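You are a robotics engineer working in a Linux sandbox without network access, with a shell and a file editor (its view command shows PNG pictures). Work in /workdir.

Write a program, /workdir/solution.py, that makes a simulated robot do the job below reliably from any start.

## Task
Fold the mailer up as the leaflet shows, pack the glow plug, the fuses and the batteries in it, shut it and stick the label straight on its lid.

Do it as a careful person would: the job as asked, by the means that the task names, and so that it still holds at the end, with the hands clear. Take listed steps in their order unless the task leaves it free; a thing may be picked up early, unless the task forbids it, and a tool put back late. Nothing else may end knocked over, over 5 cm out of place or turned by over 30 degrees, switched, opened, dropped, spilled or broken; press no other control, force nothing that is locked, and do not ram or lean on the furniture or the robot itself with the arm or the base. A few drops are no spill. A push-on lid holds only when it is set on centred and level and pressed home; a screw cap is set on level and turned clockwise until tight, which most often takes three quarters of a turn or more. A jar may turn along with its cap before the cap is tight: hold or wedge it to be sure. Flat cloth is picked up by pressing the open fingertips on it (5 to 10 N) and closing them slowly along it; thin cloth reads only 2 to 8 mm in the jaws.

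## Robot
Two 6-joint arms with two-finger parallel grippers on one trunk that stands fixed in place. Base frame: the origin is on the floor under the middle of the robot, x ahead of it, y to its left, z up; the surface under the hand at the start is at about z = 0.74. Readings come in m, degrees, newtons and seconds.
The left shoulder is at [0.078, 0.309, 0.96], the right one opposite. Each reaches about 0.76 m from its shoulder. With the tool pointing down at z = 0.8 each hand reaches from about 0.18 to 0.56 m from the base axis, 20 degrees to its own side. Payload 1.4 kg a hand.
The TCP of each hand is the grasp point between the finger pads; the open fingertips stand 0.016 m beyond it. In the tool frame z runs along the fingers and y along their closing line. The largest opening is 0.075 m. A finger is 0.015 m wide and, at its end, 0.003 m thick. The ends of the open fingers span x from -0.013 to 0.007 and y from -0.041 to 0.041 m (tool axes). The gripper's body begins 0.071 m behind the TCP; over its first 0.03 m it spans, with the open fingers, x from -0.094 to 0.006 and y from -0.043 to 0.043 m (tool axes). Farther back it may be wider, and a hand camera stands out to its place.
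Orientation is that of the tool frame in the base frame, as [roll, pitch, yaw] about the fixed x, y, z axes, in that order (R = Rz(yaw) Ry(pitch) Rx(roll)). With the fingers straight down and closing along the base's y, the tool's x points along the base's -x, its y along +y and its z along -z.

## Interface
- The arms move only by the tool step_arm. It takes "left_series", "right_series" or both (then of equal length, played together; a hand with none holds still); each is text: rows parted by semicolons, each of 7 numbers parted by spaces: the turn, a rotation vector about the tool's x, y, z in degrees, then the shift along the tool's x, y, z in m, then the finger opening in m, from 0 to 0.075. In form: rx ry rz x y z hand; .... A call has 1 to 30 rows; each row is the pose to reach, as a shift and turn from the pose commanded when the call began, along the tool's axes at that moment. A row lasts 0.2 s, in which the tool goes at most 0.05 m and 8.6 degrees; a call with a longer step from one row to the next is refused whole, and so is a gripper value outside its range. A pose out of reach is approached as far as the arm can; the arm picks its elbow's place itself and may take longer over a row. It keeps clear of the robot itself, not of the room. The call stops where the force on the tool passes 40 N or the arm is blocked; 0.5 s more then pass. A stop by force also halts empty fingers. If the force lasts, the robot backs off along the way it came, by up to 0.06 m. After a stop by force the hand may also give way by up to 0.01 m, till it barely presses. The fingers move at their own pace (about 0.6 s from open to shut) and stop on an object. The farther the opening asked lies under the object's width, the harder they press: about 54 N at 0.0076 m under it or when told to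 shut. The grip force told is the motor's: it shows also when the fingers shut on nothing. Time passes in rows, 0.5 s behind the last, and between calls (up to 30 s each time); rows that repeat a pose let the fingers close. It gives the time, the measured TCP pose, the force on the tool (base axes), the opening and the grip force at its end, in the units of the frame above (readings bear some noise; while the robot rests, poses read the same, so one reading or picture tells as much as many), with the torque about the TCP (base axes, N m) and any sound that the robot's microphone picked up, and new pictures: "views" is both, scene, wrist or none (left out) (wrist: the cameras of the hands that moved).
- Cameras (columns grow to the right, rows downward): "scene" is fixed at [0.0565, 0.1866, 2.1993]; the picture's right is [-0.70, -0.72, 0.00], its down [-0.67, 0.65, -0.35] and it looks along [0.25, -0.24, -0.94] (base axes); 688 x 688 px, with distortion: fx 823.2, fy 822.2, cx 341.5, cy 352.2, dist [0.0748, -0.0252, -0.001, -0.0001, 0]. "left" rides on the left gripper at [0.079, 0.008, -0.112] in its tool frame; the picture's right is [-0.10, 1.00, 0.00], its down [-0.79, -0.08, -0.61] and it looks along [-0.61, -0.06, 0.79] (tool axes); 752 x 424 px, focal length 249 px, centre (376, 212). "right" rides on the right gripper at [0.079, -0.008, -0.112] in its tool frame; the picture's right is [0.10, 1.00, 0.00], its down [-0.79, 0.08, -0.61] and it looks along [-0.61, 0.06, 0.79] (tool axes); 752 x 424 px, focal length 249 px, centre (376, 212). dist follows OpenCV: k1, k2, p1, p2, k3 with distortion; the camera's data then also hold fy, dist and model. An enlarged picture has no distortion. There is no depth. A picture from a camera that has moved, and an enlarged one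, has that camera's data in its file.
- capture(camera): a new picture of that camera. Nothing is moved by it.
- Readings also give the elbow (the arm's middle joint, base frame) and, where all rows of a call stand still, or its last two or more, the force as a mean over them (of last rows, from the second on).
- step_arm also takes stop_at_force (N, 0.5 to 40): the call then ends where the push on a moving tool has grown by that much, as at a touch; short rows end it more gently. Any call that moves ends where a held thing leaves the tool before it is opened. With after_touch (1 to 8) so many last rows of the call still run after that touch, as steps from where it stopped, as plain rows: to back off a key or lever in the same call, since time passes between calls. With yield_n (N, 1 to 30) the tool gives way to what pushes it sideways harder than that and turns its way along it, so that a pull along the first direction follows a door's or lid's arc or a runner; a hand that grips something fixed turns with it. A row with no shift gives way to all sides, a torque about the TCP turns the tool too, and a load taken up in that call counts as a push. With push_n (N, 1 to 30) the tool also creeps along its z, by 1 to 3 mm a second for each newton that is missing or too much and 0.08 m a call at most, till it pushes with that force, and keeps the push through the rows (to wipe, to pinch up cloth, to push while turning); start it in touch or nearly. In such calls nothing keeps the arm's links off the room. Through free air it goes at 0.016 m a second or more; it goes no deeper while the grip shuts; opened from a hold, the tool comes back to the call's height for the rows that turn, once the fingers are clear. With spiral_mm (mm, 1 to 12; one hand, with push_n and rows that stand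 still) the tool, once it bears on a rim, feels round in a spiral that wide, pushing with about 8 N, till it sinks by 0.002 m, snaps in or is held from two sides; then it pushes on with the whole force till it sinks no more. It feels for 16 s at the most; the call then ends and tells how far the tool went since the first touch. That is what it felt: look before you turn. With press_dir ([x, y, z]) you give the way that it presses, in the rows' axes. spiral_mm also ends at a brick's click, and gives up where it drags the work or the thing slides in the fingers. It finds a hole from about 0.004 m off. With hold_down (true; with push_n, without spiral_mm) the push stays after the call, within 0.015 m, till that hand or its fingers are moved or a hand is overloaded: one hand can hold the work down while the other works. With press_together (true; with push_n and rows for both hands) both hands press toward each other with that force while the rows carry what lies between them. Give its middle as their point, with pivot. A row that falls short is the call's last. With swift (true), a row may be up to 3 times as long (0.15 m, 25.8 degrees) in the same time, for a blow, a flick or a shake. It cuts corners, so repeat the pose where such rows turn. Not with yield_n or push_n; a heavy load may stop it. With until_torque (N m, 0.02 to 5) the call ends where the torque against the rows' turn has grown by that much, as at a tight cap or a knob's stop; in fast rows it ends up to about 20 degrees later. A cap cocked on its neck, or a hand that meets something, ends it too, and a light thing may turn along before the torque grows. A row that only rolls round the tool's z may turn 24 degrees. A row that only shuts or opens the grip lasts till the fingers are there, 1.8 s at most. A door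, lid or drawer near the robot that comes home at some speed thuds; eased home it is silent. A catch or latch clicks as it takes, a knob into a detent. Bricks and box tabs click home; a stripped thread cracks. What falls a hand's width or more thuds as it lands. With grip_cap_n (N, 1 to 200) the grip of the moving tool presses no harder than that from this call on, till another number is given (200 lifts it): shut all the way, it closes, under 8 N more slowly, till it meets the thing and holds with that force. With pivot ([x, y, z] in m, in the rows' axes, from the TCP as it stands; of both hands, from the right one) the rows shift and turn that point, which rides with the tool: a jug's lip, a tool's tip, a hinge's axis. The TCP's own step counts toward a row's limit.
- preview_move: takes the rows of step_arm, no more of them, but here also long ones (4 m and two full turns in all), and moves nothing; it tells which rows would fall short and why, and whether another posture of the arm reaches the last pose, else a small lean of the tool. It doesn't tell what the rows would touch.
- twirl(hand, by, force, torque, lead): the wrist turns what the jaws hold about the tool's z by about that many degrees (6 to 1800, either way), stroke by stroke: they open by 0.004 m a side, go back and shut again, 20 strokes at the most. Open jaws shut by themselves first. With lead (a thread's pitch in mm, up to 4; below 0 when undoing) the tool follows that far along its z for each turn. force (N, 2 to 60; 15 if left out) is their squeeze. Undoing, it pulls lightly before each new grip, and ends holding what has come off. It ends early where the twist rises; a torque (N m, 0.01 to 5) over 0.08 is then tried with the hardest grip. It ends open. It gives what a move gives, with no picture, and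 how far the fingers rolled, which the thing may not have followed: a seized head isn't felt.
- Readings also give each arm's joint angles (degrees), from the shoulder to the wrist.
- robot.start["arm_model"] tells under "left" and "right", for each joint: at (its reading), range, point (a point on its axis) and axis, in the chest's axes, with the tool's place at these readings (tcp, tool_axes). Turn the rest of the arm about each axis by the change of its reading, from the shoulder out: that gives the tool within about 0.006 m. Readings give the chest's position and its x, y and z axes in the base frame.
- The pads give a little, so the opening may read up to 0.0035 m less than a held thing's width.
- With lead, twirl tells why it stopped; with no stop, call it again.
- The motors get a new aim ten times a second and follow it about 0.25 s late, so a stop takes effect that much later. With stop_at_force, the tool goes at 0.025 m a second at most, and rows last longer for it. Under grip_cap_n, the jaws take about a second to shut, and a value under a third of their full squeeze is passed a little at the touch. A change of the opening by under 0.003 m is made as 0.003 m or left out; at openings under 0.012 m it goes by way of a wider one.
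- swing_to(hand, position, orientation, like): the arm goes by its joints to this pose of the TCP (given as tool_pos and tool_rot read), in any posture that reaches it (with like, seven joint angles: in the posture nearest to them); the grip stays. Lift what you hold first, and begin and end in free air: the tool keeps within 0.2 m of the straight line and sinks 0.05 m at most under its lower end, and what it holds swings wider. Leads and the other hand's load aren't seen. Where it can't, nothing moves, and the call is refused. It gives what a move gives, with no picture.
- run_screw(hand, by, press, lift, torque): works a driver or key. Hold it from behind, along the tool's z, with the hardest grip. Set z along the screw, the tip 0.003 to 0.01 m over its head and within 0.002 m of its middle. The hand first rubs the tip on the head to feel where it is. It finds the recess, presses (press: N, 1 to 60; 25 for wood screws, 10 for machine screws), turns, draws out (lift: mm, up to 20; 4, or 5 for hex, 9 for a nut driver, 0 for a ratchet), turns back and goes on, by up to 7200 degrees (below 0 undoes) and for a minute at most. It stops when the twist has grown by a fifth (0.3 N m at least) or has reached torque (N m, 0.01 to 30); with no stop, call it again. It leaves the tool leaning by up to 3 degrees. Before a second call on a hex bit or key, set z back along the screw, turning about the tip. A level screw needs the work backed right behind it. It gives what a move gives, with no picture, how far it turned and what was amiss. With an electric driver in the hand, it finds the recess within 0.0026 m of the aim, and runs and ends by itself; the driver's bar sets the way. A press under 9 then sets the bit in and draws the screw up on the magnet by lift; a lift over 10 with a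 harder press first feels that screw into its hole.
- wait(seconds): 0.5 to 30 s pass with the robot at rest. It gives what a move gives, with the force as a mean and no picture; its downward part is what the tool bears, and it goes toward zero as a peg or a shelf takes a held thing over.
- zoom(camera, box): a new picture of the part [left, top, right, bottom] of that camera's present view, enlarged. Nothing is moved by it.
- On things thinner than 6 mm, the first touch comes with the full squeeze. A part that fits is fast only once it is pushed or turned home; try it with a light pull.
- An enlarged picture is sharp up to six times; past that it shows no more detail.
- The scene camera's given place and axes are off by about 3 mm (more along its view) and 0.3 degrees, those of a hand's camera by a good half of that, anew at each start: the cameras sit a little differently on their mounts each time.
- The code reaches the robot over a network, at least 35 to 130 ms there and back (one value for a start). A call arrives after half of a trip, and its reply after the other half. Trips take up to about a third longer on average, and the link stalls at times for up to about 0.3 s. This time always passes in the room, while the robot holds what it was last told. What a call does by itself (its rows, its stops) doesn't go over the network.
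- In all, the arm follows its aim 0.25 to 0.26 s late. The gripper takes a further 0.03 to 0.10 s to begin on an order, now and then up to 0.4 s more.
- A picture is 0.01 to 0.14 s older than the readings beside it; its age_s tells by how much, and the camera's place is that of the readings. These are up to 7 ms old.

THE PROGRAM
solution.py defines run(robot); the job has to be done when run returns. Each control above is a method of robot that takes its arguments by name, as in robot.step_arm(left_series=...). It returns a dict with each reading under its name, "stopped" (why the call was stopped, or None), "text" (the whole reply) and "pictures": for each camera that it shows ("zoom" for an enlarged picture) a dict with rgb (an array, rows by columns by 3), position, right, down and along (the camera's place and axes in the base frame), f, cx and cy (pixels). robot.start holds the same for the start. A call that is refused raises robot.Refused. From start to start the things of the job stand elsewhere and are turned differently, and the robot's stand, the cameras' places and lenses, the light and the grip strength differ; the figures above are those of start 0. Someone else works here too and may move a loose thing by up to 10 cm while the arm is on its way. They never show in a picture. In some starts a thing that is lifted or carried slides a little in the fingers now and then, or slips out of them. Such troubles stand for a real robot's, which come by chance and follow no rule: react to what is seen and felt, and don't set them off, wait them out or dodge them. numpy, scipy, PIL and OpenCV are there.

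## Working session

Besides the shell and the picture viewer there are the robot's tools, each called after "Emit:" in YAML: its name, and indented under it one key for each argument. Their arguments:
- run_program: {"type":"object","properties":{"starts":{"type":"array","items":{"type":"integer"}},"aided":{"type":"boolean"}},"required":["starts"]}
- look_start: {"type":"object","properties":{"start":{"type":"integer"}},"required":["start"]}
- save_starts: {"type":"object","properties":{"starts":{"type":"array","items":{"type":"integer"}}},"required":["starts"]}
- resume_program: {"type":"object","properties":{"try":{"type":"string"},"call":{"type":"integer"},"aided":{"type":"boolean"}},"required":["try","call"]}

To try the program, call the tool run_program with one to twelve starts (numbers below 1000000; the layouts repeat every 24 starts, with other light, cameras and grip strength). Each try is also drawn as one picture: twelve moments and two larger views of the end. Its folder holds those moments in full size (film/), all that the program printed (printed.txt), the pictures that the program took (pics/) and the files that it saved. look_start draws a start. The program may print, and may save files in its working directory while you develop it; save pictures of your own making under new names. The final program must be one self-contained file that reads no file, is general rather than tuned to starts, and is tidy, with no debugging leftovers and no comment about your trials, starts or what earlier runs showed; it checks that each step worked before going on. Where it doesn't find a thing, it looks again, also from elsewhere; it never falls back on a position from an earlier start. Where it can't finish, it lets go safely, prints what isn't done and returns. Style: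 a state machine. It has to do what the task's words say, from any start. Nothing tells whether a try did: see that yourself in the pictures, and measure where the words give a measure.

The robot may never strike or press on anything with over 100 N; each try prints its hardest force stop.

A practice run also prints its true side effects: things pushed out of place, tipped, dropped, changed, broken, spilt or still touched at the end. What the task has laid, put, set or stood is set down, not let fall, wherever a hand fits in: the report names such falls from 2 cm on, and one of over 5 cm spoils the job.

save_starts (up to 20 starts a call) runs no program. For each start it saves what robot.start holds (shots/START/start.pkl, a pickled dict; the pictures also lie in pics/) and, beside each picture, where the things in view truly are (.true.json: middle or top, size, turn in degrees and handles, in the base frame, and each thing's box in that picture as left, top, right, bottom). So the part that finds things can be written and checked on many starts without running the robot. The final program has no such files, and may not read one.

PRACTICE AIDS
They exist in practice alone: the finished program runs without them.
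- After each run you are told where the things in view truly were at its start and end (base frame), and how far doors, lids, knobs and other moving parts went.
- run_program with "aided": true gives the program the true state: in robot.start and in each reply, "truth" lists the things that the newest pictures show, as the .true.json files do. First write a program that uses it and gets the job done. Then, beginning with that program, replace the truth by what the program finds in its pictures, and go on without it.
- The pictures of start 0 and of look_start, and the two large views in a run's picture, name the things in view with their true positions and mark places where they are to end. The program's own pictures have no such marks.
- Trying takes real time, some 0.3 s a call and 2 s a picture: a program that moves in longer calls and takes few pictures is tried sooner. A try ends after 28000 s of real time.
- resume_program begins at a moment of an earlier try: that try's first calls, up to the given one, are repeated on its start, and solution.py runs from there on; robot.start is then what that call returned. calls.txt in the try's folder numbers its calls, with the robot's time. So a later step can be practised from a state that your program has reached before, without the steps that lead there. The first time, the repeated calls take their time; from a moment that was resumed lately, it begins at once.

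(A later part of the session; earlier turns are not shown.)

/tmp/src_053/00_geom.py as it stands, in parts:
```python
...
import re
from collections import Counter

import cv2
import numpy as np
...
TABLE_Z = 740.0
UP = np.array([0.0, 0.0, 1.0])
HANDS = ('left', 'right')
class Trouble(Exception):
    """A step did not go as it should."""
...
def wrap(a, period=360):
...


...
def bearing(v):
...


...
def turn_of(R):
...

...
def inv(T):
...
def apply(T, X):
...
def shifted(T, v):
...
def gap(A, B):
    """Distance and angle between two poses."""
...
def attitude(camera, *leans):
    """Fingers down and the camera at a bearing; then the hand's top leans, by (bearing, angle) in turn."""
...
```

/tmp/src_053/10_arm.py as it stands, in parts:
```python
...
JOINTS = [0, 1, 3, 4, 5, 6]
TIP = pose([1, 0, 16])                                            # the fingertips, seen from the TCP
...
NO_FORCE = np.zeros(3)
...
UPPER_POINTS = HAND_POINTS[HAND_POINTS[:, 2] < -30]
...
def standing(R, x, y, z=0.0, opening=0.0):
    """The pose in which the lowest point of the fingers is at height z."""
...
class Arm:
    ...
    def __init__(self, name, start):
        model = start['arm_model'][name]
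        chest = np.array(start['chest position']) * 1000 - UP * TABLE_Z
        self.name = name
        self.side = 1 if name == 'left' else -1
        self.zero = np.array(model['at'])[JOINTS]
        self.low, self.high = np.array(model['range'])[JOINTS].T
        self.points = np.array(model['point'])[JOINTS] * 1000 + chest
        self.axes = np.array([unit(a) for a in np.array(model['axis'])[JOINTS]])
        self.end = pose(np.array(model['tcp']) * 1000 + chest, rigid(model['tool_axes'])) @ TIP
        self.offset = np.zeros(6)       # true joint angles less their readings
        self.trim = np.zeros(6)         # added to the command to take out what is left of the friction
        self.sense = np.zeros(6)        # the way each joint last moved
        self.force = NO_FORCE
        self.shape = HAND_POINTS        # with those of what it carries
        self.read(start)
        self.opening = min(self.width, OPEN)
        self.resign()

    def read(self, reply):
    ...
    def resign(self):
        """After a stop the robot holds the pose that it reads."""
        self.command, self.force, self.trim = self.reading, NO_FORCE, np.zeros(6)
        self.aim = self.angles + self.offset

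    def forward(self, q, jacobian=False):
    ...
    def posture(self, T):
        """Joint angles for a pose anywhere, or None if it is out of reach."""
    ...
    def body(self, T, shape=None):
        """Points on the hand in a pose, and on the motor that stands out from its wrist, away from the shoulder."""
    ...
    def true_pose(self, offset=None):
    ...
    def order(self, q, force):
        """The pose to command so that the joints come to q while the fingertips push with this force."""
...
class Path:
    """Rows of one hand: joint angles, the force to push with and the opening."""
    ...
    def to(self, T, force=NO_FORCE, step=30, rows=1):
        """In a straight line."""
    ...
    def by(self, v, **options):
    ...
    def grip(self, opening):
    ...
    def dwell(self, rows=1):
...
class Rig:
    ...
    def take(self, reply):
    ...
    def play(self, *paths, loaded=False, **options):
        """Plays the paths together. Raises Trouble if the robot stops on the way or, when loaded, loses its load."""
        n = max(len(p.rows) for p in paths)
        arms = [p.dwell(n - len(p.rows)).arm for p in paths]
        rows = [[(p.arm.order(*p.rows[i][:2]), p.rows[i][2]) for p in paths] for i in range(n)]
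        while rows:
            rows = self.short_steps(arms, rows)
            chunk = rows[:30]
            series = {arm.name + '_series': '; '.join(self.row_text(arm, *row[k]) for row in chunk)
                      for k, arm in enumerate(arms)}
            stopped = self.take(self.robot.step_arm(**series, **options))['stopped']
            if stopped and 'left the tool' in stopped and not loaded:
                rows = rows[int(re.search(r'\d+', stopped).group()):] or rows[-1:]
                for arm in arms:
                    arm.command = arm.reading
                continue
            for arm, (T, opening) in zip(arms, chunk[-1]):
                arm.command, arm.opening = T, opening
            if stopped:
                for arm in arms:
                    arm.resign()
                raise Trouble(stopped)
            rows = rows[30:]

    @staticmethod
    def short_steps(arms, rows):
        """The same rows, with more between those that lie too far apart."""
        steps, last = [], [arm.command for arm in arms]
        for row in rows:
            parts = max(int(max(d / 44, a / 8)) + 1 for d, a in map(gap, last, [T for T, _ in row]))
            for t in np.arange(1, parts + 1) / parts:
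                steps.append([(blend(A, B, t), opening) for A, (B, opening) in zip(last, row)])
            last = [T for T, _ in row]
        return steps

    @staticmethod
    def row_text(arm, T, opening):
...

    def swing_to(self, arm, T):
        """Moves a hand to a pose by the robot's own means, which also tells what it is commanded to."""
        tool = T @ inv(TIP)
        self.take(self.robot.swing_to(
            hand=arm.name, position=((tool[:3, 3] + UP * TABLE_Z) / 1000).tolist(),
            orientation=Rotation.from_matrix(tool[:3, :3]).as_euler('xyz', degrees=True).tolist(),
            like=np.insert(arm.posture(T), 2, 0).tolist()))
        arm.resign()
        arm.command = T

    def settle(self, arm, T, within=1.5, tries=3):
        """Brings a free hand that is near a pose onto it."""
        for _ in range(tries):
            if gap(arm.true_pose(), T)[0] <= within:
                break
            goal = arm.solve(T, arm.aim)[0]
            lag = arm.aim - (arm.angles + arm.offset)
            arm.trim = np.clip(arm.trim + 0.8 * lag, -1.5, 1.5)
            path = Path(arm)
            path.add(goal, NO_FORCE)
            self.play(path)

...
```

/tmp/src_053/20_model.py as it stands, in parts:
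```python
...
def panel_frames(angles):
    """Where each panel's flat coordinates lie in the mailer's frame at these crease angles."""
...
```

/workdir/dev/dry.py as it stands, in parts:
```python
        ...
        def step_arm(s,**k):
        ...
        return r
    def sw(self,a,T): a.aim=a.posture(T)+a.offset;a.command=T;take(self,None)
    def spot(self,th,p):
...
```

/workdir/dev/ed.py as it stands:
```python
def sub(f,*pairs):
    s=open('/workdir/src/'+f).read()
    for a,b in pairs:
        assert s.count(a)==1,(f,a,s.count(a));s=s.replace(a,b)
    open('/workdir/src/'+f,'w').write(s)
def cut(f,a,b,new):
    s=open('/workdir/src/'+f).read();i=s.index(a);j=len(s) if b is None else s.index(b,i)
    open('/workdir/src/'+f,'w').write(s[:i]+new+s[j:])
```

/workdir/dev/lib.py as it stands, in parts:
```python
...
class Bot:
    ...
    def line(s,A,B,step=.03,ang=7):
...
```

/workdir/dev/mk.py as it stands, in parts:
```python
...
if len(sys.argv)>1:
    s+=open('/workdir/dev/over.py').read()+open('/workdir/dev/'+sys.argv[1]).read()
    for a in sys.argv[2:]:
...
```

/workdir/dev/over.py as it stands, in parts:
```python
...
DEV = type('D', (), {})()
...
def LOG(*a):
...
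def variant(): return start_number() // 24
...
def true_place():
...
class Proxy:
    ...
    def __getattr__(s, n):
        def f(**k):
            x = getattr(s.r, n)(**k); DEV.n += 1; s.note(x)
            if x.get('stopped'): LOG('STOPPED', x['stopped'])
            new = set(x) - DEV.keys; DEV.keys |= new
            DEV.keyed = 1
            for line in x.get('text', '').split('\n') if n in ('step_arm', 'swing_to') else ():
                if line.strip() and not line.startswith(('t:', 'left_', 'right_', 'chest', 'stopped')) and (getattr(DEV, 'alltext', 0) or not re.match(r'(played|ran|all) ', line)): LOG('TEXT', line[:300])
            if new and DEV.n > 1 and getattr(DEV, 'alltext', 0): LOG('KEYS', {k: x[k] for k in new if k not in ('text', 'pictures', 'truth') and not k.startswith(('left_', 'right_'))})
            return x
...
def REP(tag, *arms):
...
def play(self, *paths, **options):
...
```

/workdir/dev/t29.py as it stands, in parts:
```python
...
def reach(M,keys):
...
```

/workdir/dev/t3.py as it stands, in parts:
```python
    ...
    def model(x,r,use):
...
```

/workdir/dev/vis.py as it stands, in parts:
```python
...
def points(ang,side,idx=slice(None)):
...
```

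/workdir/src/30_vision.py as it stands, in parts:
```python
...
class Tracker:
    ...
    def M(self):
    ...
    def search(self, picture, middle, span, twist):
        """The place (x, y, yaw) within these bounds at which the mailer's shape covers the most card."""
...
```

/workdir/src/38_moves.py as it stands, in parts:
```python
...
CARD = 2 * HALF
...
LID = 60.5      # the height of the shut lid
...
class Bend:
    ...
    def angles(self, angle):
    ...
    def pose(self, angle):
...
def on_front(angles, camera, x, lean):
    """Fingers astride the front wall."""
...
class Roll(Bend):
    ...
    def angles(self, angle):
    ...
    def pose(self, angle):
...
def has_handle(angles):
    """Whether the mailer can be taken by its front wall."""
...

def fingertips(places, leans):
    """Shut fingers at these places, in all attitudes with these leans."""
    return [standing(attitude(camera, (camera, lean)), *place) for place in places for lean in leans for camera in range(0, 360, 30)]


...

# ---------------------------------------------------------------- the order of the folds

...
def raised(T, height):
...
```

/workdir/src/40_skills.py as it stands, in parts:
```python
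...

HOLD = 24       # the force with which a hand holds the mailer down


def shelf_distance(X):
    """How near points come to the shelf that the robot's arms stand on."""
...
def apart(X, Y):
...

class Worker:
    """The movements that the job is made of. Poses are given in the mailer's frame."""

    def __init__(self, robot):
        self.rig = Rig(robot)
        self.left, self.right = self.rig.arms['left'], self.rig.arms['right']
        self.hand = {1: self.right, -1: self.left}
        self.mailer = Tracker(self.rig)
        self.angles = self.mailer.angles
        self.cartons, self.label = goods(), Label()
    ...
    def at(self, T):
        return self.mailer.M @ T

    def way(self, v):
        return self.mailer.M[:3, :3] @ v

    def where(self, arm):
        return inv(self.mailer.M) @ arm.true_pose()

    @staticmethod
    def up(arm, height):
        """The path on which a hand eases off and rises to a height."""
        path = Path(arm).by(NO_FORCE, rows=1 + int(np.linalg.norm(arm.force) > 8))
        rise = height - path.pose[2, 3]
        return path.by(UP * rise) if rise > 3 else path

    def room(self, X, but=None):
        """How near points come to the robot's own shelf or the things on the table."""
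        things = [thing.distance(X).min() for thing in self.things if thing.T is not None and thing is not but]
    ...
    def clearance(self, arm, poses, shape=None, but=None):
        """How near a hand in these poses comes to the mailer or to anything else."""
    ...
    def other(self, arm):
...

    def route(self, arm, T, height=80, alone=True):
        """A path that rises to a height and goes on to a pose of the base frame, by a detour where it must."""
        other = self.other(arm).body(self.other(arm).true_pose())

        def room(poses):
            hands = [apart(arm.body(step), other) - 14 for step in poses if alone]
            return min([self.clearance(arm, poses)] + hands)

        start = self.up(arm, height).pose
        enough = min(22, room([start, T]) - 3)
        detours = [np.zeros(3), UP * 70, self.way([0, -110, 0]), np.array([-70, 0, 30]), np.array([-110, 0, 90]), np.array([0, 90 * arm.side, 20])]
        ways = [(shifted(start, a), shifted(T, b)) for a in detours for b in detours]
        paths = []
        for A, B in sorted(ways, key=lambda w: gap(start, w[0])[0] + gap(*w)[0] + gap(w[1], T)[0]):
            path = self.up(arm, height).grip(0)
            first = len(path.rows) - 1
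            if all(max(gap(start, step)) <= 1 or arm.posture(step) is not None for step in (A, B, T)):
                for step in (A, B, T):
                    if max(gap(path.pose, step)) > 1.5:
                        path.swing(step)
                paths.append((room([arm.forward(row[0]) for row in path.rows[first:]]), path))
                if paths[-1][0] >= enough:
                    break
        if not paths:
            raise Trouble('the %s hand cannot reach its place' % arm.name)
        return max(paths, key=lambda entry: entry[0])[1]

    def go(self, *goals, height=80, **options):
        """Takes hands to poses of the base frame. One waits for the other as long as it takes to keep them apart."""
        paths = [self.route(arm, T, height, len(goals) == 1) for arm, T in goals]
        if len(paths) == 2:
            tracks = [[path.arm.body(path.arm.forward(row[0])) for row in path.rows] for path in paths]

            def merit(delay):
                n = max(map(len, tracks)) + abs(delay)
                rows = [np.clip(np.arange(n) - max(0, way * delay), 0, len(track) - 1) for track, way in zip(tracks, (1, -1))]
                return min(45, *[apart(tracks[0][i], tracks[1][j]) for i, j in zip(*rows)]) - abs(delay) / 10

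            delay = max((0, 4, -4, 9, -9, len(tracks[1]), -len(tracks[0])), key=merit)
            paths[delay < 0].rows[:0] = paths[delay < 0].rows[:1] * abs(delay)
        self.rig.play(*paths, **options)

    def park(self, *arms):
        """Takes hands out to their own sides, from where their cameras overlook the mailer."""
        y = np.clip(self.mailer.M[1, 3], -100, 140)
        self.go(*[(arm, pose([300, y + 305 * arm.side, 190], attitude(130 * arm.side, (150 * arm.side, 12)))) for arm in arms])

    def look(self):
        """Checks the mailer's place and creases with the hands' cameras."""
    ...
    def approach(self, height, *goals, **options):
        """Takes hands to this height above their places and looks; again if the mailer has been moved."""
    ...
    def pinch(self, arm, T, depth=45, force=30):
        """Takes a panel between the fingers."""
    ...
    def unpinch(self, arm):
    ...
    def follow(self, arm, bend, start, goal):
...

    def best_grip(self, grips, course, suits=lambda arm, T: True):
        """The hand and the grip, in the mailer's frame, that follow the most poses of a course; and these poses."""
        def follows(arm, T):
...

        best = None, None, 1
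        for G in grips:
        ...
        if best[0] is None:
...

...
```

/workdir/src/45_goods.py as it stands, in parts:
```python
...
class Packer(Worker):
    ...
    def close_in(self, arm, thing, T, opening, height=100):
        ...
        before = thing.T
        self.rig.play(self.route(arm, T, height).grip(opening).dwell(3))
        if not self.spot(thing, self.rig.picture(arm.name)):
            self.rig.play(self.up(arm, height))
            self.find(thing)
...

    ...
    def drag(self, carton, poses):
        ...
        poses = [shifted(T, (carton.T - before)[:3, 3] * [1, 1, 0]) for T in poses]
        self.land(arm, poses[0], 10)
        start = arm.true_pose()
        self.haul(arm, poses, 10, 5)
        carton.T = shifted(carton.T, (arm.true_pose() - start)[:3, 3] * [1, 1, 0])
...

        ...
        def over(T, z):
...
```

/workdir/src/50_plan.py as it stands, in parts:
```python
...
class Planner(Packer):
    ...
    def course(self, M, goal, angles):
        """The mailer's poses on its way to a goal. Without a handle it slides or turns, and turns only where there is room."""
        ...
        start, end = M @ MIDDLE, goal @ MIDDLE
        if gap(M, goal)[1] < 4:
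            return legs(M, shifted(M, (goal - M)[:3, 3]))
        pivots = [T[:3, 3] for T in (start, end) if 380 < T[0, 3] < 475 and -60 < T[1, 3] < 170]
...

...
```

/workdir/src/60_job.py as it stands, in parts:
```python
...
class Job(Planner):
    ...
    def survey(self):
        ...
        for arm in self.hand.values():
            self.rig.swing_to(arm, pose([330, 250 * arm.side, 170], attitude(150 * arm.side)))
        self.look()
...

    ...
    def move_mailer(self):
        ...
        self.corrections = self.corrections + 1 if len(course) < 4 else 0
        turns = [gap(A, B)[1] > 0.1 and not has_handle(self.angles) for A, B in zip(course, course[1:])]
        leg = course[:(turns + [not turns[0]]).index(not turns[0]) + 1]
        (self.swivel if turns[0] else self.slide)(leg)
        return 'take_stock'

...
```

```bash
cd /workdir; cp -r src /tmp/src_055; cat > /tmp/e.py <<'E'
import sys;sys.path.insert(0,'/workdir/dev')
from ed import *
sub('10_arm.py',
("        self.low, self.high = np.array(model['range'])[JOINTS].T\n",
 "        self.low, self.high = np.array(model['range'])[JOINTS].T\n        self.low[2] = max(self.low[2], 22)      # the robot never quite stretches its elbow\n"),
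("        self.force = NO_FORCE\n        self.shape","        self.force = NO_FORCE\n        self.shape"),
("""        self.command, self.force, self.trim = self.reading, NO_FORCE, np.zeros(6)
""","""        self.command, self.force, self.trim = self.reading, NO_FORCE, np.zeros(6)
        self.slack = 0.0        # by how much the command is in doubt, after rows that fell short
"""))
cut('10_arm.py',"        while rows:\n            rows = self.short_steps","    @staticmethod\n    def short_steps",
'''        while rows:
            rows = self.short_steps(arms, rows)
            series = {arm.name + '_series': '; '.join(self.row_text(arm, *row[k]) for row in rows[:30])
                      for k, arm in enumerate(arms)}
            reply = self.take(self.robot.step_arm(**series, **options))
            stopped, played = reply['stopped'], min(len(rows), 30, *[self.reached(arm, reply) for arm in arms])
            for arm, (T, opening) in zip(arms, rows[played - 1]):
                arm.command, arm.opening = T, opening
            if stopped and 'left the tool' in stopped and not loaded:
                played = min(int(re.search(r'\\d+', stopped).group()), len(rows) - 1)
                for arm in arms:
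                    arm.command = arm.reading
            elif stopped:
                for arm in arms:
                    arm.resign()
                raise Trouble(stopped)
            rows = rows[played:]
            if rows and played < 30 and max(arm.slack for arm in arms) > 25:
                raise Trouble('a hand cannot follow its way')

    def reached(self, arm, reply):
        """The row at which a call has ended if an arm fell short there. Notes by how much it did."""
        for key, note in reply.items():
            if 'out of reach' in key and not any(name in key for name in HANDS if name != arm.name):
                short = re.search(r'short by ([\\d.]+) m', note)
                arm.slack += 1 + 1000 * float(short.group(1)) if short else 10
                return int(re.search(r'\\d+', note).group())
        return 30

''')
sub('40_skills.py',
("""            paths[delay < 0].rows[:0] = paths[delay < 0].rows[:1] * abs(delay)
        self.rig.play(*paths, **options)
""","""            paths[delay < 0].rows[:0] = paths[delay < 0].rows[:1] * abs(delay)
        self.rig.play(*paths, **options)
        for arm, T in goals:
            if arm.slack or gap(arm.true_pose(), T)[0] > 25:
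                LOG('RESYNC', arm.name, arm.slack, (arm.true_pose() - T)[:3, 3])
                self.rig.swing_to(arm, arm.order(arm.posture(T), NO_FORCE))
"""))
cut('40_skills.py',"    def best_grip(",None,'''    def passable(self, arm, poses):
        """These poses, up to the first in which a hand cannot work on the mailer."""
        def fits(T):
            return (T[0, 3] > self.near and abs(wrap(bearing(T[:3, 0]) - bearing(arm.points[0] - T[:3, 3]))) < 120
                    and all(arm.posture(step) is not None for step in (T, raised(T, 90))) and self.room(arm.body(T)) > 12)

        return list(takewhile(fits, poses))

    def trail(self, arm, spot, course):
        """The poses in which a fingertip can follow a spot of the mailer along a course, as far as it can."""
        places, best = [apply(M, spot) for M in course], []
        home = bearing(arm.points[0] - places[0])
        for lean, camera in product((22, 36, 10, 50), (0, 50 * arm.side, -50 * arm.side, 95 * arm.side, -95 * arm.side)):
            poses = [standing(attitude(home + camera, (home, lean)), *place) for place in places]
            if len(best) < len(poses) and self.passable(arm, [poses[len(best)]]) and self.clearance(arm, poses[:1], UPPER_POINTS) > 12:
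                best = max(best, self.passable(arm, poses), key=len)
        return best

    def land(self, *tracks):
        """Sets shut fingers down, with care, at the starts of their tracks, and presses."""
        self.rig.play(*[Path(arm).grip(0).to(shifted(track[0], UP * 12), rows=3) for arm, track in tracks])
        for arm, track in tracks:
            self.rig.settle(arm, shifted(track[0], UP * 12), 2)
        self.rig.play(*[Path(arm).to(track[0], -UP * 2).to(track[0], -UP * DRAG, rows=3).dwell() for arm, track in tracks])
        LOG('landed', *[((arm.true_pose() - track[0])[:3, 3], arm.felt) for arm, track in tracks])

    def haul(self, *tracks, down=0.0):
        """Hands follow their tracks in step, pressing down with this force, and make up for their lag in the end."""
        paths = [Path(arm) for arm, _ in tracks]
        for path, (_, track) in zip(paths, tracks):
            for A, B in zip(track, track[1:]):
                step = (B - A)[:3, 3]
                path.to(B, down * (0.5 * step / max(np.linalg.norm(step), 8) - UP), 45, PACE)
        self.rig.play(*[path.dwell() for path in paths])
        for _ in range(2):
            lags = [(arm, (track[-1] - arm.true_pose())[:3, 3] * [1, 1, 0]) for arm, track in tracks]
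            REP('hauling lag %s' % [round(np.linalg.norm(lag)) for _, lag in lags], *[arm for arm, _ in lags])
            if not 5 < max(np.linalg.norm(lag) for _, lag in lags) < 40:
                break
            self.rig.play(*[Path(arm).by(lag, force=arm.force, rows=2).dwell() for arm, lag in lags])

    def lift_off(self, *arms):
        """Hands that have slid something relax where they are, and rise."""
        self.rig.play(*[Path(arm).to(arm.true_pose(), rows=3).by(UP * 80) for arm in arms])

    def reach_for(self, *tracks):
        """Takes hands above the starts of their tracks. Tells whether the mailer still lies where it did, and the tracks as they now lie."""
        before = self.mailer.M
        self.approach(90, *[(arm, inv(before) @ track[0]) for arm, track in tracks])
        if max(gap(before, self.mailer.M)) > 20:
            return []
        return [(arm, [self.at(inv(before) @ T) for T in track]) for arm, track in tracks]

    def steer(self, course):
        """Takes the mailer by its front wall along a course of poses, as far as one grip reaches."""
        tracks = [(arm, self.passable(arm, [M @ on_front(self.angles, camera, 18, 15) for M in course]))
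                  for camera in (0, 180) for arm in self.hand.values()]
        arm, track = longest(tracks)
        G = inv(course[0]) @ track[0]
        self.park(self.other(arm))
        if self.reach_for((arm, track)):
            self.pinch(arm, G, force=20)
            held, start = shifted(G, (self.where(arm) - G)[:3, 3] * [1, 1, 0]), arm.true_pose()
            self.haul((arm, [M @ held for M in course[:len(track)]]))
            self.mailer.follow(held[:3, 3], arm.true_pose()[:3, 3], turn_of((arm.true_pose() @ inv(start))[:3, :3])[2])
            self.unpinch(arm)
            self.look()

    def slide(self, course):
        """Slides the mailer along a straight course with a fingertip, as far as it reaches."""
        arm, track = longest((arm, self.trail(arm, spot, course)) for spot in flat_spots(self.angles)[:4] for arm in self.hand.values())
        self.park(self.other(arm))
        self.drag_mailer((arm, track))

    def swivel(self, course):
        """Turns the mailer along a course with a fingertip of each hand, as far as they reach."""
        def clear(ends):
            lines = [np.linspace(arm.points[0], T[:3, 3], 12)[:, :2] for arm, T in zip(arms, ends)]
            return apart(*lines) > 170 and apart(*[arm.body(T) for arm, T in zip(arms, ends)]) > 60

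        arms, options = (self.left, self.right), []
        for pair in product(*[[self.trail(arm, spot, course[:9]) for spot in flat_spots(self.angles)] for arm in arms]):
            steps = list(takewhile(clear, zip(*pair)))
            if len(steps) > 1:
                options.append((len(steps) * gap(*steps[0])[0], steps))
        if not options:
            raise Trouble('the mailer is out of reach')
        self.drag_mailer(*zip(arms, zip(*max(options, key=lambda option: option[0])[1])))

    def drag_mailer(self, *tracks):
        """Fingertips drag the mailer along their tracks. It slips a little under them."""
        LOG('tracks', *[(arm.name, (inv(self.mailer.M) @ track[0])[:2, 3], track[0][:2, 3], track[-1][:2, 3], len(track), round(bearing(track[0][:3, 0])), round(np.degrees(np.arccos(-track[0][2, 2])))) for arm, track in tracks])
        if tracks := self.reach_for(*tracks):
            self.land(*tracks)
            before = np.array([arm.true_pose()[:3, 3] for arm, _ in tracks])
            self.haul(*tracks, down=DRAG)
            after = before + 0.8 * ([arm.true_pose()[:3, 3] for arm, _ in tracks] - before)
            twist = wrap(bearing(after[-1] - after[0]) - bearing(before[-1] - before[0]))
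            self.mailer.follow(apply(inv(self.mailer.M), before.mean(0)), after.mean(0), twist)
            LOG('hauled', self.mailer.x[24:27], true_place())
            self.lift_off(*[arm for arm, _ in tracks])
            self.look()
''')
sub('40_skills.py',
("HOLD = 24       # the force with which a hand holds the mailer down\n",
 "HOLD = 24       # the force with which a hand holds the mailer down\nDRAG = 10       # that with which a fingertip bears on what it drags\nPACE = 2\n"),
("class Worker:\n",'''def longest(tracks):
    """Of hands, each with a track, the one whose track is the longest; of equals, the one that starts nearest its shoulder."""
    arm, track = max(tracks, key=lambda entry: (len(entry[1]), -sum(gap(T, pose(entry[0].points[0]))[0] for T in entry[1][:1]) // 1000))
    if len(track) < 2:
        raise Trouble('the mailer is out of reach')
    return arm, track


class Worker:
'''))
cut('40_skills.py',"def longest(","    if len(track) < 2:",'''def longest(tracks):
    """Of hands, each with a track, the first with the longest one."""
    arm, track = max(tracks, key=lambda entry: len(entry[1]))
''')
sub('40_skills.py',
("for camera in (0, 180) for arm in self.hand.values()]","for camera in (0, 180) for arm in self.nearest_first()]"),
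("[:4] for arm in self.hand.values())","[:4] for arm in self.nearest_first())"),
("    def route(self",'''    def nearest_first(self):
        return (self.left, self.right) if self.mailer.M[1, 3] > 0 else (self.right, self.left)

    def route(self'''))
cut('38_moves.py',"def fingertips(","# ---------------------------------------------------------------- the order",'''def flat_spots(angles):
    """Where fingertips can bear on the mailer to drag it."""
    if angles['lid'] > 45:
        return [(0, 0, LID)]
    spots = {'base': (0, 0), 'lid': (0, 168), 'left inner': (-186, 0), 'right inner': (186, 0), 'flap': (0, 248), 'front': (0, -84)}
    frames = panel_frames(angles)
    return [(*spot, CARD) for panel, spot in spots.items() if apply(frames[panel], (*spot, 0))[2] < 9]


''')
sub('00_geom.py',("from collections import Counter\n","from collections import Counter\nfrom itertools import product, takewhile\n"))
sub('45_goods.py',("""        self.land(arm, poses[0], 10)
""","""        self.land((arm, poses))
"""),("self.haul(arm, poses, 10, 5)","self.haul((arm, poses), down=DRAG)"),
("        self.rig.play(self.route(arm, T, height).grip(opening).dwell(3))\n","        self.go((arm, T), height=height)\n        self.rig.play(Path(arm).grip(opening).dwell(3 if opening else 1))\n"))
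sub('60_job.py',("""        turns = [gap(A, B)[1] > 0.1 and not has_handle(self.angles) for A, B in zip(course, course[1:])]
        leg = course[:(turns + [not turns[0]]).index(not turns[0]) + 1]
        (self.swivel if turns[0] else self.slide)(leg)
""","""        turns = [gap(A, B)[1] > 0.1 for A, B in zip(course, course[1:])]
        leg = course[:(turns + [not turns[0]]).index(not turns[0]) + 1]
        if has_handle(self.angles):
            self.steer(course)
        elif turns[0]:
            self.swivel(leg)
        else:
            self.slide(leg)
"""))
E
python3 /tmp/e.py; python3 - <<'E'
s=open('/workdir/dev/over.py').read()
s=s.replace("""if line.strip() and not line.startswith(('t:', 'left_', 'right_', 'chest', 'stopped')) and""","""if line.strip() and not line.startswith(('t:', 'left_', 'right_', 'chest', 'stopped')) and 'joints allow' not in line and""")
s=s.replace("x = getattr(s.r, n)(**k); DEV.n += 1; s.note(x)","t0 = DEV.t; x = getattr(s.r, n)(**k); DEV.n += 1; s.note(x)")
s=s.replace("LOG('TEXT', line[:300])","LOG('TEXT', line.replace('out of reach, approached as far as the arm can', 'OOR')[:200], *(['rows', max(len(str(v).split(';')) for v in k.values()), 'in', DEV.t - t0] if 'reach' in line else []))")
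open('/workdir/dev/over.py','w').write(s)
E
cat dev/dryall.sh dev/drysum.sh
```

```text
#!/bin/bash
cd /workdir; export OMP_NUM_THREADS=1 OPENBLAS_NUM_THREADS=1
L=${@:-$(seq 0 23)}
echo $L | tr ' ' '\n' | xargs -P2 -n1 python3 dev/dry.py
#!/bin/bash
for n in ${@:-$(seq 0 23)}; do f=/tmp/dry/start$n/log.txt
echo "L$n t=$(tail -1 $f | cut -c1-6) drags=$(grep -c ' drag ' $f) moves=$(grep -c ' move \[' $f) hands=$(grep '!hands' $f | awk '{print $3}' | sort -n | head -3 | tr '\n' ,) shelf=$(grep '!shelf' $f | awk '{print $3}' | sort -n | head -2| tr '\n' ,) $(grep -e TROUBLE -e TRACE -e Stopped $f | cut -c1-200 | sort -k2 -u | head -3)"
done
```

```bash
cd /workdir; cat > /tmp/e.py <<'E'
import sys;sys.path.insert(0,'/workdir/dev')
from ed import *
cut('10_arm.py',"    def swing_to(self","    def settle(",'''    def swing_to(self, arm, q):
        """Moves an arm to joint angles by the robot's own means, after which its command is known."""
        tool = arm.forward(q) @ inv(TIP)
        self.take(self.robot.swing_to(
            hand=arm.name, position=((tool[:3, 3] + UP * TABLE_Z) / 1000).tolist(),
            orientation=Rotation.from_matrix(tool[:3, :3]).as_euler('xyz', degrees=True).tolist(), like=np.insert(q, 2, 0).tolist()))
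        arm.resign()
        arm.command = tool @ TIP

''')
sub('40_skills.py',("self.rig.swing_to(arm, arm.order(arm.posture(T), NO_FORCE))","self.rig.swing_to(arm, arm.aim - arm.offset)"))
sub('60_job.py',("self.rig.swing_to(arm, pose([330, 250 * arm.side, 170], attitude(150 * arm.side)))","self.rig.swing_to(arm, arm.posture(pose([330, 250 * arm.side, 170], attitude(150 * arm.side))))"))
E
python3 /tmp/e.py; sed -i 's/def sw(self,a,T): a.aim=a.posture(T)+a.offset;a.command=T;take(self,None)/def sw(self,a,q): a.aim=q+a.offset;a.command=a.forward(q);take(self,None)/' dev/dry.py; python3 dev/mk.py x9.py; time dev/dryall.sh; dev/drysum.sh
```

```text
L0 t=614.0  drags=3 moves=9 hands=23, shelf= 
L1 t=611.0  drags=2 moves=8 hands=11,14,18, shelf= 
L2 t=598.8  drags=3 moves=7 hands=21, shelf= 
L3 t=562.0  drags=0 moves=7 hands=12,12,15, shelf= 
L4 t=578.8  drags=2 moves=6 hands= shelf= 
L5 t=584.6  drags=3 moves=7 hands=24, shelf= 
L6 t=591.6  drags=2 moves=8 hands=14,15,20, shelf= 
L7 t=587.0  drags=2 moves=7 hands=9,19,23, shelf= 
L8 t=576.6  drags=2 moves=7 hands=20,21, shelf=9,9, 
L9 t=584.6  drags=2 moves=7 hands=21,23, shelf= 
L10 t=579.0  drags=3 moves=5 hands=11,16,19, shelf= 
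L11 t=572.0  drags=1 moves=7 hands=13,19,22, shelf= 
L12 t=578.2  drags=2 moves=6 hands= shelf= 
L13 t=197.2  drags=2 moves=14 hands= shelf= 190.4 PRINT Stopped: trouble in move_mailer: the mailer is out of reach
134.0 TROUBLE move_mailer the mailer is out of reach
L14 t=599.0  drags=2 moves=8 hands= shelf= 
L15 t=161.4  drags=1 moves=12 hands= shelf= 154.6 PRINT Stopped: trouble in move_mailer: the mailer is out of reach
 98.6 TROUBLE move_mailer the mailer is out of reach
L16 t=578.4  drags=1 moves=7 hands= shelf= 
L17 t=553.6  drags=1 moves=6 hands= shelf= 
L18 t=588.2  drags=1 moves=9 hands=15, shelf= 
L19 t=545.2  drags=0 moves=6 hands= shelf= 
L20 t=574.2  drags=3 moves=5 hands= shelf= 
L21 t=551.2  drags=1 moves=6 hands=21, shelf= 
L22 t=628.8  drags=4 moves=9 hands=6, shelf= 
L23 t=588.6  drags=3 moves=6 hands=16, shelf= 
real	9m28.354s
user	16m57.388s
sys	0m4.101s
```

```bash
cd /workdir; for n in 13 15; do grep -v "spot\|PRINT\|landed\|hauled\|see" /tmp/dry/start$n/log.txt | cut -c1-200 | head -26; done
```

```text
  0.0 -- survey > lay_plan | @326,11,-100 c0
  0.0 site [405.  20.] 0.0 ['bending the flap to 42 degrees', 'bending the front to 40 degrees', 'bending the back to 131 degrees']
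  0.0 site [405.  60.] 0.0 ['bending the front to 142 degrees']
  0.0 site [400. 140.] -90.0 ['bending the right back ear to 150 degrees', 'bending the right front ear to 150 degrees', 'bending the left back ear to 150 degrees', 'bending the left front ear to 150 
  0.0 site [400. 180.] -90.0 ['bending the right outer to 70 degrees', 'bending the right outer to 250 degrees', 'bending the left outer to 17 degrees', 'bending the left outer to 70 degrees', 'bendin
  0.0 -- lay_plan | @326,11,-100 c0
  0.0 drag batteries [501. 196.] [519. 346.] [211]
  9.2 dragged [519. 346.   8.] 17.5
 11.2 -- move_carton | @326,11,-100 c8
 11.2 move [325.9  11.2] -100.3 -> [405.  20.] 0.0
 12.8 tracks ('left', array([0., 0.]), array([325.9,  11.2]), array([350.7,  67.2]), 4, 133, 22)
 22.6 -- move_mailer | @346,56,-100 c14
 22.6 move [345.7  56. ] -100.3 -> [405.  20.] 0.0
 22.6 tracks ('left', array([-186.,    0.]), array([379.1, 239. ]), array([241.4, 173.6]), 9, -96, 10) ('right', array([186.,   0.]), array([ 312.3, -127. ]), array([ 464.6, -124. ]), 9, -146, 22)
 36.2 -- move_mailer | @352,31,-62 c19
 36.2 move [351.6  31.1] -62.0 -> [405.  20.] 0.0
 36.2 tracks ('left', array([  0., 248.]), array([570.6, 147.4]), array([447.4, 248.9]), 9, 163, 22) ('right', array([  0., -84.]), array([277.4,  -8.2]), array([350.8, -68.7]), 9, -127, 22)
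 49.0 -- move_mailer | @369,12,-25 c24
 49.0 drag fuses [617. 264.] [563. 522.] [286]
 63.6 dragged [563. 522.   8.] 17.5
 65.6 -- move_carton | @369,12,-25 c33
 65.6 move [368.8  12. ] -25.5 -> [405.  20.] 0.0
 66.4 tracks ('left', array([0., 0.]), array([368.8,  12. ]), array([387.8,  23.9]), 2, 137, 22)
 76.4 -- move_mailer | @384,22,-25 c39
 76.4 move [384.   21.5] -25.5 -> [405.  20.] 0.0
 76.4 tracks ('left', array([  0., 248.]), array([490.6, 245.4]), array([401.2, 265.7]), 6, 173, 22) ('right', array([  0., -84.]), array([347.9, -54.3]), array([401.2, -66.3]), 6, -140, 22)
  0.0 -- survey > lay_plan | @525,46,76 c0
  0.0 site [405.  20.] 0.0 ['bending the flap to 42 degrees', 'bending the front to 40 degrees', 'bending the back to 131 degrees']
  0.0 site [405.  80.] 0.0 ['bending the front to 142 degrees']
  0.0 site [400. 140.] -90.0 ['bending the right back ear to 150 degrees', 'bending the right front ear to 150 degrees', 'bending the left back ear to 150 degrees', 'bending the left front ear to 150 
  0.0 -- lay_plan | @525,46,76 c0
  0.0 move [525.3  46.4] 75.6 -> [405.  20.] -0.0
  1.6 tracks ('left', array([0., 0.]), array([525.3,  46.4]), array([443.7,  50. ]), 5, 151, 22)
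 11.2 -- move_mailer | @460,49,76 c6
 11.2 move [460.   49.4] 75.6 -> [405.  20.] 0.0
 11.2 tracks ('left', array([186.,   0.]), array([506.3, 229.5]), array([603.3, 114.7]), 9, -137, 22) ('right', array([-186.,    0.]), array([ 413.7, -130.8]), array([278.2, -66. ]), 9, -102, 22)
 23.0 -- move_mailer | @445,29,38 c11
 23.0 move [444.6  29.3] 37.9 -> [405.  20.] 0.0
 23.0 tracks ('left', array([ -0., 248.]), array([292.3, 225. ]), array([420.1, 268.9]), 8, 110, 22) ('right', array([ -0., -84.]), array([496.2, -37. ]), array([420.1, -63.1]), 8, -149, 22)
 35.6 -- move_mailer | @425,20,7 c16
 35.6 drag glow plug [348. 369.] [348. 478.] [132]
 48.2 dragged [348.  478.1   9. ] 20.6
 50.0 -- move_carton | @425,20,7 c25
 59.2 touch flap [-0.1  0.1 -0. ] F [ 0.4 -0.3 -0.1]
 64.8 -- raise_walls | fl=17 @425,20,7 c32
 72.4 touch front [-0.  0. -0.] F [ 0.8 -1.  -0.6]
 78.8 -- raise_walls | fr=15 @425,20,7 c39
 86.6 touch back [ 0.  0. -0.] F [ 0.4 -0.3 -0.1]
 98.6 -- raise_walls | ba=72 @425,20,7 c49
 98.6 move [425.4  19.8] 7.3 -> [405.  80.] 0.0
 98.6 TROUBLE move_mailer the mailer is out of reach
107.0 -- recover | @425,20,7 c55
```

```bash
cd /workdir; cat > /tmp/e.py <<'E'
import sys;sys.path.insert(0,'/workdir/dev')
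from ed import *
sub('50_plan.py',("""        if gap(M, goal)[1] < 4:
""","""        distance, angle = gap(M, goal)
        if angle < (12 if distance > 25 else 4):
"""))
E
python3 /tmp/e.py; cp dev/x9.py dev/x12.py; cat >> dev/x12.py <<'E'
if 'start' in os.getcwd() and variant()%2==0: DRAG,PACE=14,1
E
python3 dev/mk.py x12.py; time dev/dryall.sh 13 15; dev/drysum.sh 13 15
```

```text
L13 t=613.8  drags=3 moves=9 hands=20,22, shelf= 
L15 t=569.4  drags=2 moves=6 hands= shelf= 
real	0m42.153s
user	1m18.105s
sys	0m0.300s
```

Emit:
run_program:
  starts: [24,49,26,51,28,53,30,55,32,57,34,59]
  aided: true

```text
start 24: the program ran to its end; ended at 208 s after 170 calls; force stops 0; side effects: none; picture: runs/056_start24/film.png
truly, at the start (base frame, m): mailer middle [0.489, -0.136, 0.741], turned -125.0 degrees; glow plug middle [0.439, 0.194, 0.749], turned -45.0 degrees; mailer inside top [0.493, -0.139, 0.743], turned -125.0 degrees; fuses middle [0.422, 0.079, 0.748], turned 117.0 degrees; batteries middle [0.548, 0.236, 0.748], turned -57.0 degrees; label middle [0.449, -0.469, 0.815], turned -60.0 degrees; mailer right front ear middle [0.355, -0.182, 0.741], turned to -0.0 degrees (shut 90.0, open 0.0); mailer right wall top middle [0.401, -0.263, 0.741], turned to 0.0 degrees (shut 90.0, open 0.0); mailer right inner wall middle [0.382, -0.289, 0.741], turned to 0.0 degrees (shut 90.0, open 0.0); mailer right outer wall middle [0.419, -0.237, 0.741], turned to -0.0 degrees (shut 90.0, open 0.0); mailer front wall middle [0.42, -0.087, 0.741], turned to 0.0 degrees (shut 90.0, open 0.0); mailer right back ear middle [0.493, -0.279, 0.741], turned to 0.0 degrees (shut 90.0, open 0.0); mailer back wall middle [0.56, -0.185, 0.741],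 turned to -0.0 degrees (shut 90.0, open 0.0); mailer left front ear middle [0.486, 0.006, 0.741], turned to -0.0 degrees (shut 90.0, open 0.0); label feeder middle [0.484, -0.448, 0.777], turned -60.0 degrees; mailer left outer wall middle [0.56, -0.036, 0.741], turned to -0.0 degrees (shut 90.0, open 0.0)
truly, at the end (base frame, m): mailer middle [0.431, -0.002, 0.742], turned -176.0 degrees; glow plug middle [0.459, 0.375, 0.749], turned -44.0 degrees; mailer inside top [0.431, -0.006, 0.743], turned -176.0 degrees; fuses middle [0.367, 0.325, 0.748], turned 118.0 degrees; batteries middle [0.565, 0.275, 0.748], turned -60.0 degrees; label middle [0.449, -0.469, 0.815], turned -60.0 degrees; mailer right lid wing middle [0.34, -0.18, 0.742], turned to 0.1 degrees (shut 90.0, open 0.0); mailer tuck flap middle [0.448, -0.25, 0.749], turned to 16.4 degrees (shut 90.0, open 0.0); mailer lid middle [0.443, -0.172, 0.742], turned to -0.0 degrees (shut 90.0, open 0.0); label feeder middle [0.484, -0.448, 0.777], turned -60.0 degrees; mailer right back ear middle [0.322, -0.095, 0.742], turned to 0.1 degrees (shut 90.0, open 0.0); mailer right front ear middle [0.31, 0.073, 0.742], turned to 0.1 degrees (shut 90.0, open 0.0); mailer front wall middle [0.425, 0.083, 0.742], turned to -0.0 degrees (shut 90.0, open 0.0); mailer back wall middle [0.437, -0.088, 0.742], turned to 0.0 degrees (shut 90.0, open 0.0); mailer left lid wing middle [0.546, -0.165, 0.742], turned to 0.0 degrees (shut 90.0, open 0.0); mailer right wall top middle [0.276, -0.013, 0.742], turned to -0.0 degrees (shut 90.0, open 0.0)
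truly, parts that move: mailer right front ear turns from 90 (shut) to 0 (open) degrees: -0 at the start, -0 to 0.1 on the way, 0.1 at the end; mailer right wall top turns from 90 (shut) to 0 (open) degrees: 0 at the start, 0 to 0 on the way, -0 at the end; mailer right inner wall turns from 90 (shut) to 0 (open) degrees: 0 at the start, 0 to 0 on the way, -0 at the end; mailer right outer wall turns from 90 (shut) to 0 (open) degrees: -0 at the start, -0 to -0 on the way, 0 at the end; mailer front wall turns from 90 (shut) to 0 (open) degrees: 0 at the start, 0 to 0.1 on the way, -0 at the end; mailer right back ear turns from 90 (shut) to 0 (open) degrees: 0 at the start, 0 to 0.1 on the way, 0.1 at the end; mailer back wall turns from 90 (shut) to 0 (open) degrees: -0 at the start, -0 to -0 on the way, 0 at the end; mailer left front ear turns from 90 (shut) to 0 (open) degrees: -0 at the start, -0 to -0 on the way, 0 at the end

start 49: the program ran to its end; ended at 256 s after 212 calls; force stops 0; side effects: none; picture: runs/056_start49/film.png
truly, at the start (base frame, m): mailer middle [0.558, 0.131, 0.741], turned 53.0 degrees; glow plug middle [0.566, 0.414, 0.749], turned 141.0 degrees; mailer inside top [0.554, 0.133, 0.743], turned 53.0 degrees; fuses middle [0.433, 0.421, 0.748], turned 69.0 degrees; batteries middle [0.298, 0.352, 0.748], turned 57.0 degrees; label middle [0.406, -0.225, 0.815], turned -120.0 degrees; mailer tuck flap middle [0.358, 0.281, 0.741], turned to -0.0 degrees (shut 90.0, open 0.0); mailer lid middle [0.422, 0.233, 0.741], turned to -0.0 degrees (shut 90.0, open 0.0); mailer left lid wing middle [0.359, 0.15, 0.741], turned to 0.0 degrees (shut 90.0, open 0.0); mailer left inner wall middle [0.446, -0.018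, 0.741], turned to 0.0 degrees (shut 90.0, open 0.0); mailer left back ear middle [0.421, 0.089, 0.741], turned to 0.0 degrees (shut 90.0, open 0.0); mailer left wall top middle [0.465, 0.007, 0.741], turned to 0.0 degrees (shut 90.0, open 0.0); mailer right lid wing middle [0.483, 0.316, 0.741], turned to 0.0 degrees (shut 90.0, open 0.0); mailer left outer wall middle [0.484, 0.033, 0.741], turned to -0.0 degrees (shut 90.0, open 0.0); mailer back wall middle [0.489, 0.182, 0.741], turned to -0.0 degrees (shut 90.0, open 0.0); label feeder middle [0.441, -0.245, 0.777], turned -120.0 degrees
truly, at the end (base frame, m): mailer middle [0.418, 0.114, 0.742], turned 5.0 degrees; glow plug middle [0.566, 0.414, 0.749], turned 141.0 degrees; mailer inside top [0.417, 0.118, 0.743], turned 5.0 degrees; fuses middle [0.495, 0.533, 0.748], turned 71.0 degrees; batteries middle [0.324, 0.513, 0.748], turned 53.0 degrees; label middle [0.406, -0.225, 0.815], turned -120.0 degrees; mailer tuck flap middle [0.394, 0.361, 0.75], turned to 18.5 degrees (shut 90.0, open 0.0); label feeder middle [0.441, -0.245, 0.777], turned -120.0 degrees; mailer left lid wing middle [0.299, 0.274, 0.742], turned to 0.2 degrees (shut 90.0, open 0.0); mailer lid middle [0.401, 0.283, 0.742], turned to -0.0 degrees (shut 90.0, open 0.0); mailer left front ear middle [0.311, 0.019, 0.742], turned to 0.1 degrees (shut 90.0, open 0.0); mailer right lid wing middle [0.504, 0.293, 0.742], turned to 0.1 degrees (shut 90.0, open 0.0); mailer left back ear middle [0.295, 0.187, 0.742], turned to 0.1 degrees (shut 90.0, open 0.0); mailer back wall middle [0.409, 0.199, 0.742], turned to 0.0 degrees (shut 90.0, open 0.0); mailer front wall middle [0.426, 0.029, 0.742], turned to 1.7 degrees (shut 90.0,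 open 0.0); mailer right back ear middle [0.524, 0.209, 0.742], turned to 0.3 degrees (shut 90.0, open 0.0)
truly, parts that move: mailer tuck flap turns from 90 (shut) to 0 (open) degrees: -0 at the start, -0 to 42.4 on the way, 18.5 at the end; mailer lid turns from 90 (shut) to 0 (open) degrees: -0 at the start, -0 to -0 on the way, -0 at the end; mailer left lid wing turns from 90 (shut) to 0 (open) degrees: 0 at the start, 0 to 0.2 on the way, 0.2 at the end; mailer left inner wall turns from 90 (shut) to 0 (open) degrees: 0 at the start, 0 to 0 on the way, -0 at the end; mailer left back ear turns from 90 (shut) to 0 (open) degrees: 0 at the start, 0 to 0.1 on the way, 0.1 at the end; mailer left wall top turns from 90 (shut) to 0 (open) degrees: 0 at the start, 0 to 0 on the way, -0 at the end; mailer right lid wing turns from 90 (shut) to 0 (open) degrees: 0 at the start, 0 to 0.1 on the way, 0.1 at the end; mailer left outer wall turns from 90 (shut) to 0 (open) degrees: -0 at the start, -0 to 0.1 on the way, 0 at the end

start 26: the program ran to its end; ended at 228 s after 184 calls; force stops 0; side effects: none; picture: runs/056_start26/film.png
truly, at the start (base frame, m): mailer middle [0.394, -0.058, 0.741], turned 161.0 degrees; glow plug middle [0.403, 0.253, 0.749], turned 15.0 degrees; mailer inside top [0.393, -0.062, 0.743], turned 161.0 degrees; fuses middle [0.613, 0.18, 0.748], turned -26.0 degrees; batteries middle [0.492, 0.097, 0.748], turned 112.0 degrees; label middle [0.308, -0.466, 0.815], turned -89.0 degrees; mailer lid middle [0.338, -0.218, 0.741], turned to -0.0 degrees (shut 90.0, open 0.0); mailer back wall middle [0.366, -0.139, 0.741], turned to -0.0 degrees (shut 90.0, open 0.0); mailer left lid wing middle [0.435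, -0.253, 0.741], turned to 0.0 degrees (shut 90.0, open 0.0); mailer left back ear middle [0.474, -0.176, 0.741], turned to 0.0 degrees (shut 90.0, open 0.0); mailer tuck flap middle [0.311, -0.294, 0.741], turned to -0.0 degrees (shut 90.0, open 0.0); mailer right lid wing middle [0.24, -0.185, 0.741], turned to 0.0 degrees (shut 90.0, open 0.0); mailer right back ear middle [0.258, -0.1, 0.741], turned to 0.0 degrees (shut 90.0, open 0.0); mailer left outer wall middle [0.51, -0.099, 0.741], turned to -0.0 degrees (shut 90.0, open 0.0); mailer left wall top middle [0.54, -0.11, 0.741], turned to 0.0 degrees (shut 90.0, open 0.0); mailer right outer wall middle [0.278, -0.018, 0.741], turned to -0.0 degrees (shut 90.0, open 0.0)
truly, at the end (base frame, m): mailer middle [0.405, 0.03, 0.741], turned 175.0 degrees; glow plug middle [0.403, 0.253, 0.749], turned 15.0 degrees; mailer inside top [0.404, 0.026, 0.743], turned 175.0 degrees; fuses middle [0.613, 0.18, 0.748], turned -26.0 degrees; batteries middle [0.565, 0.27, 0.748], turned 114.0 degrees; label middle [0.308, -0.466, 0.815], turned -89.0 degrees; mailer tuck flap middle [0.383, -0.218, 0.748], turned to 15.6 degrees (shut 90.0, open 0.0); mailer right lid wing middle [0.287, -0.131, 0.742], turned to 0.1 degrees (shut 90.0, open 0.0); mailer lid middle [0.39, -0.139, 0.742], turned to -0.0 degrees (shut 90.0, open 0.0); label feeder middle [0.349, -0.465, 0.777], turned -89.0 degrees; mailer right front ear middle [0.298, 0.124, 0.742], turned to 0.0 degrees (shut 90.0, open 0.0); mailer left lid wing middle [0.493, -0.149, 0.742], turned to 0.0 degrees (shut 90.0, open 0.0); mailer right back ear middle [0.283, -0.044, 0.742], turned to 0.1 degrees (shut 90.0, open 0.0); mailer back wall middle [0.397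, -0.055, 0.742], turned to 0.0 degrees (shut 90.0, open 0.0); mailer front wall middle [0.412, 0.115, 0.742], turned to 2.0 degrees (shut 90.0, open 0.0); mailer left back ear middle [0.512, -0.064, 0.742], turned to 0.0 degrees (shut 90.0, open 0.0)
truly, parts that move: mailer lid turns from 90 (shut) to 0 (open) degrees: -0 at the start, -0 to -0 on the way, -0 at the end; mailer back wall turns from 90 (shut) to 0 (open) degrees: -0 at the start, -0 to -0 on the way, 0 at the end; mailer left lid wing turns from 90 (shut) to 0 (open) degrees: 0 at the start, 0 to 0 on the way, 0 at the end; mailer left back ear turns from 90 (shut) to 0 (open) degrees: 0 at the start, 0 to 0 on the way, 0 at the end; mailer tuck flap turns from 90 (shut) to 0 (open) degrees: -0 at the start, -0 to 38.8 on the way, 15.6 at the end; mailer right lid wing turns from 90 (shut) to 0 (open) degrees: 0 at the start, 0 to 0.1 on the way, 0.1 at the end; mailer right back ear turns from 90 (shut) to 0 (open) degrees: 0 at the start, 0 to 0.1 on the way, 0.1 at the end; mailer left outer wall turns from 90 (shut) to 0 (open) degrees: -0 at the start, -0 to 0.1 on the way, 0 at the end

start 51: the program ran to its end; ended at 240 s after 204 calls; force stops 0; side effects: none; picture: runs/056_start51/film.png
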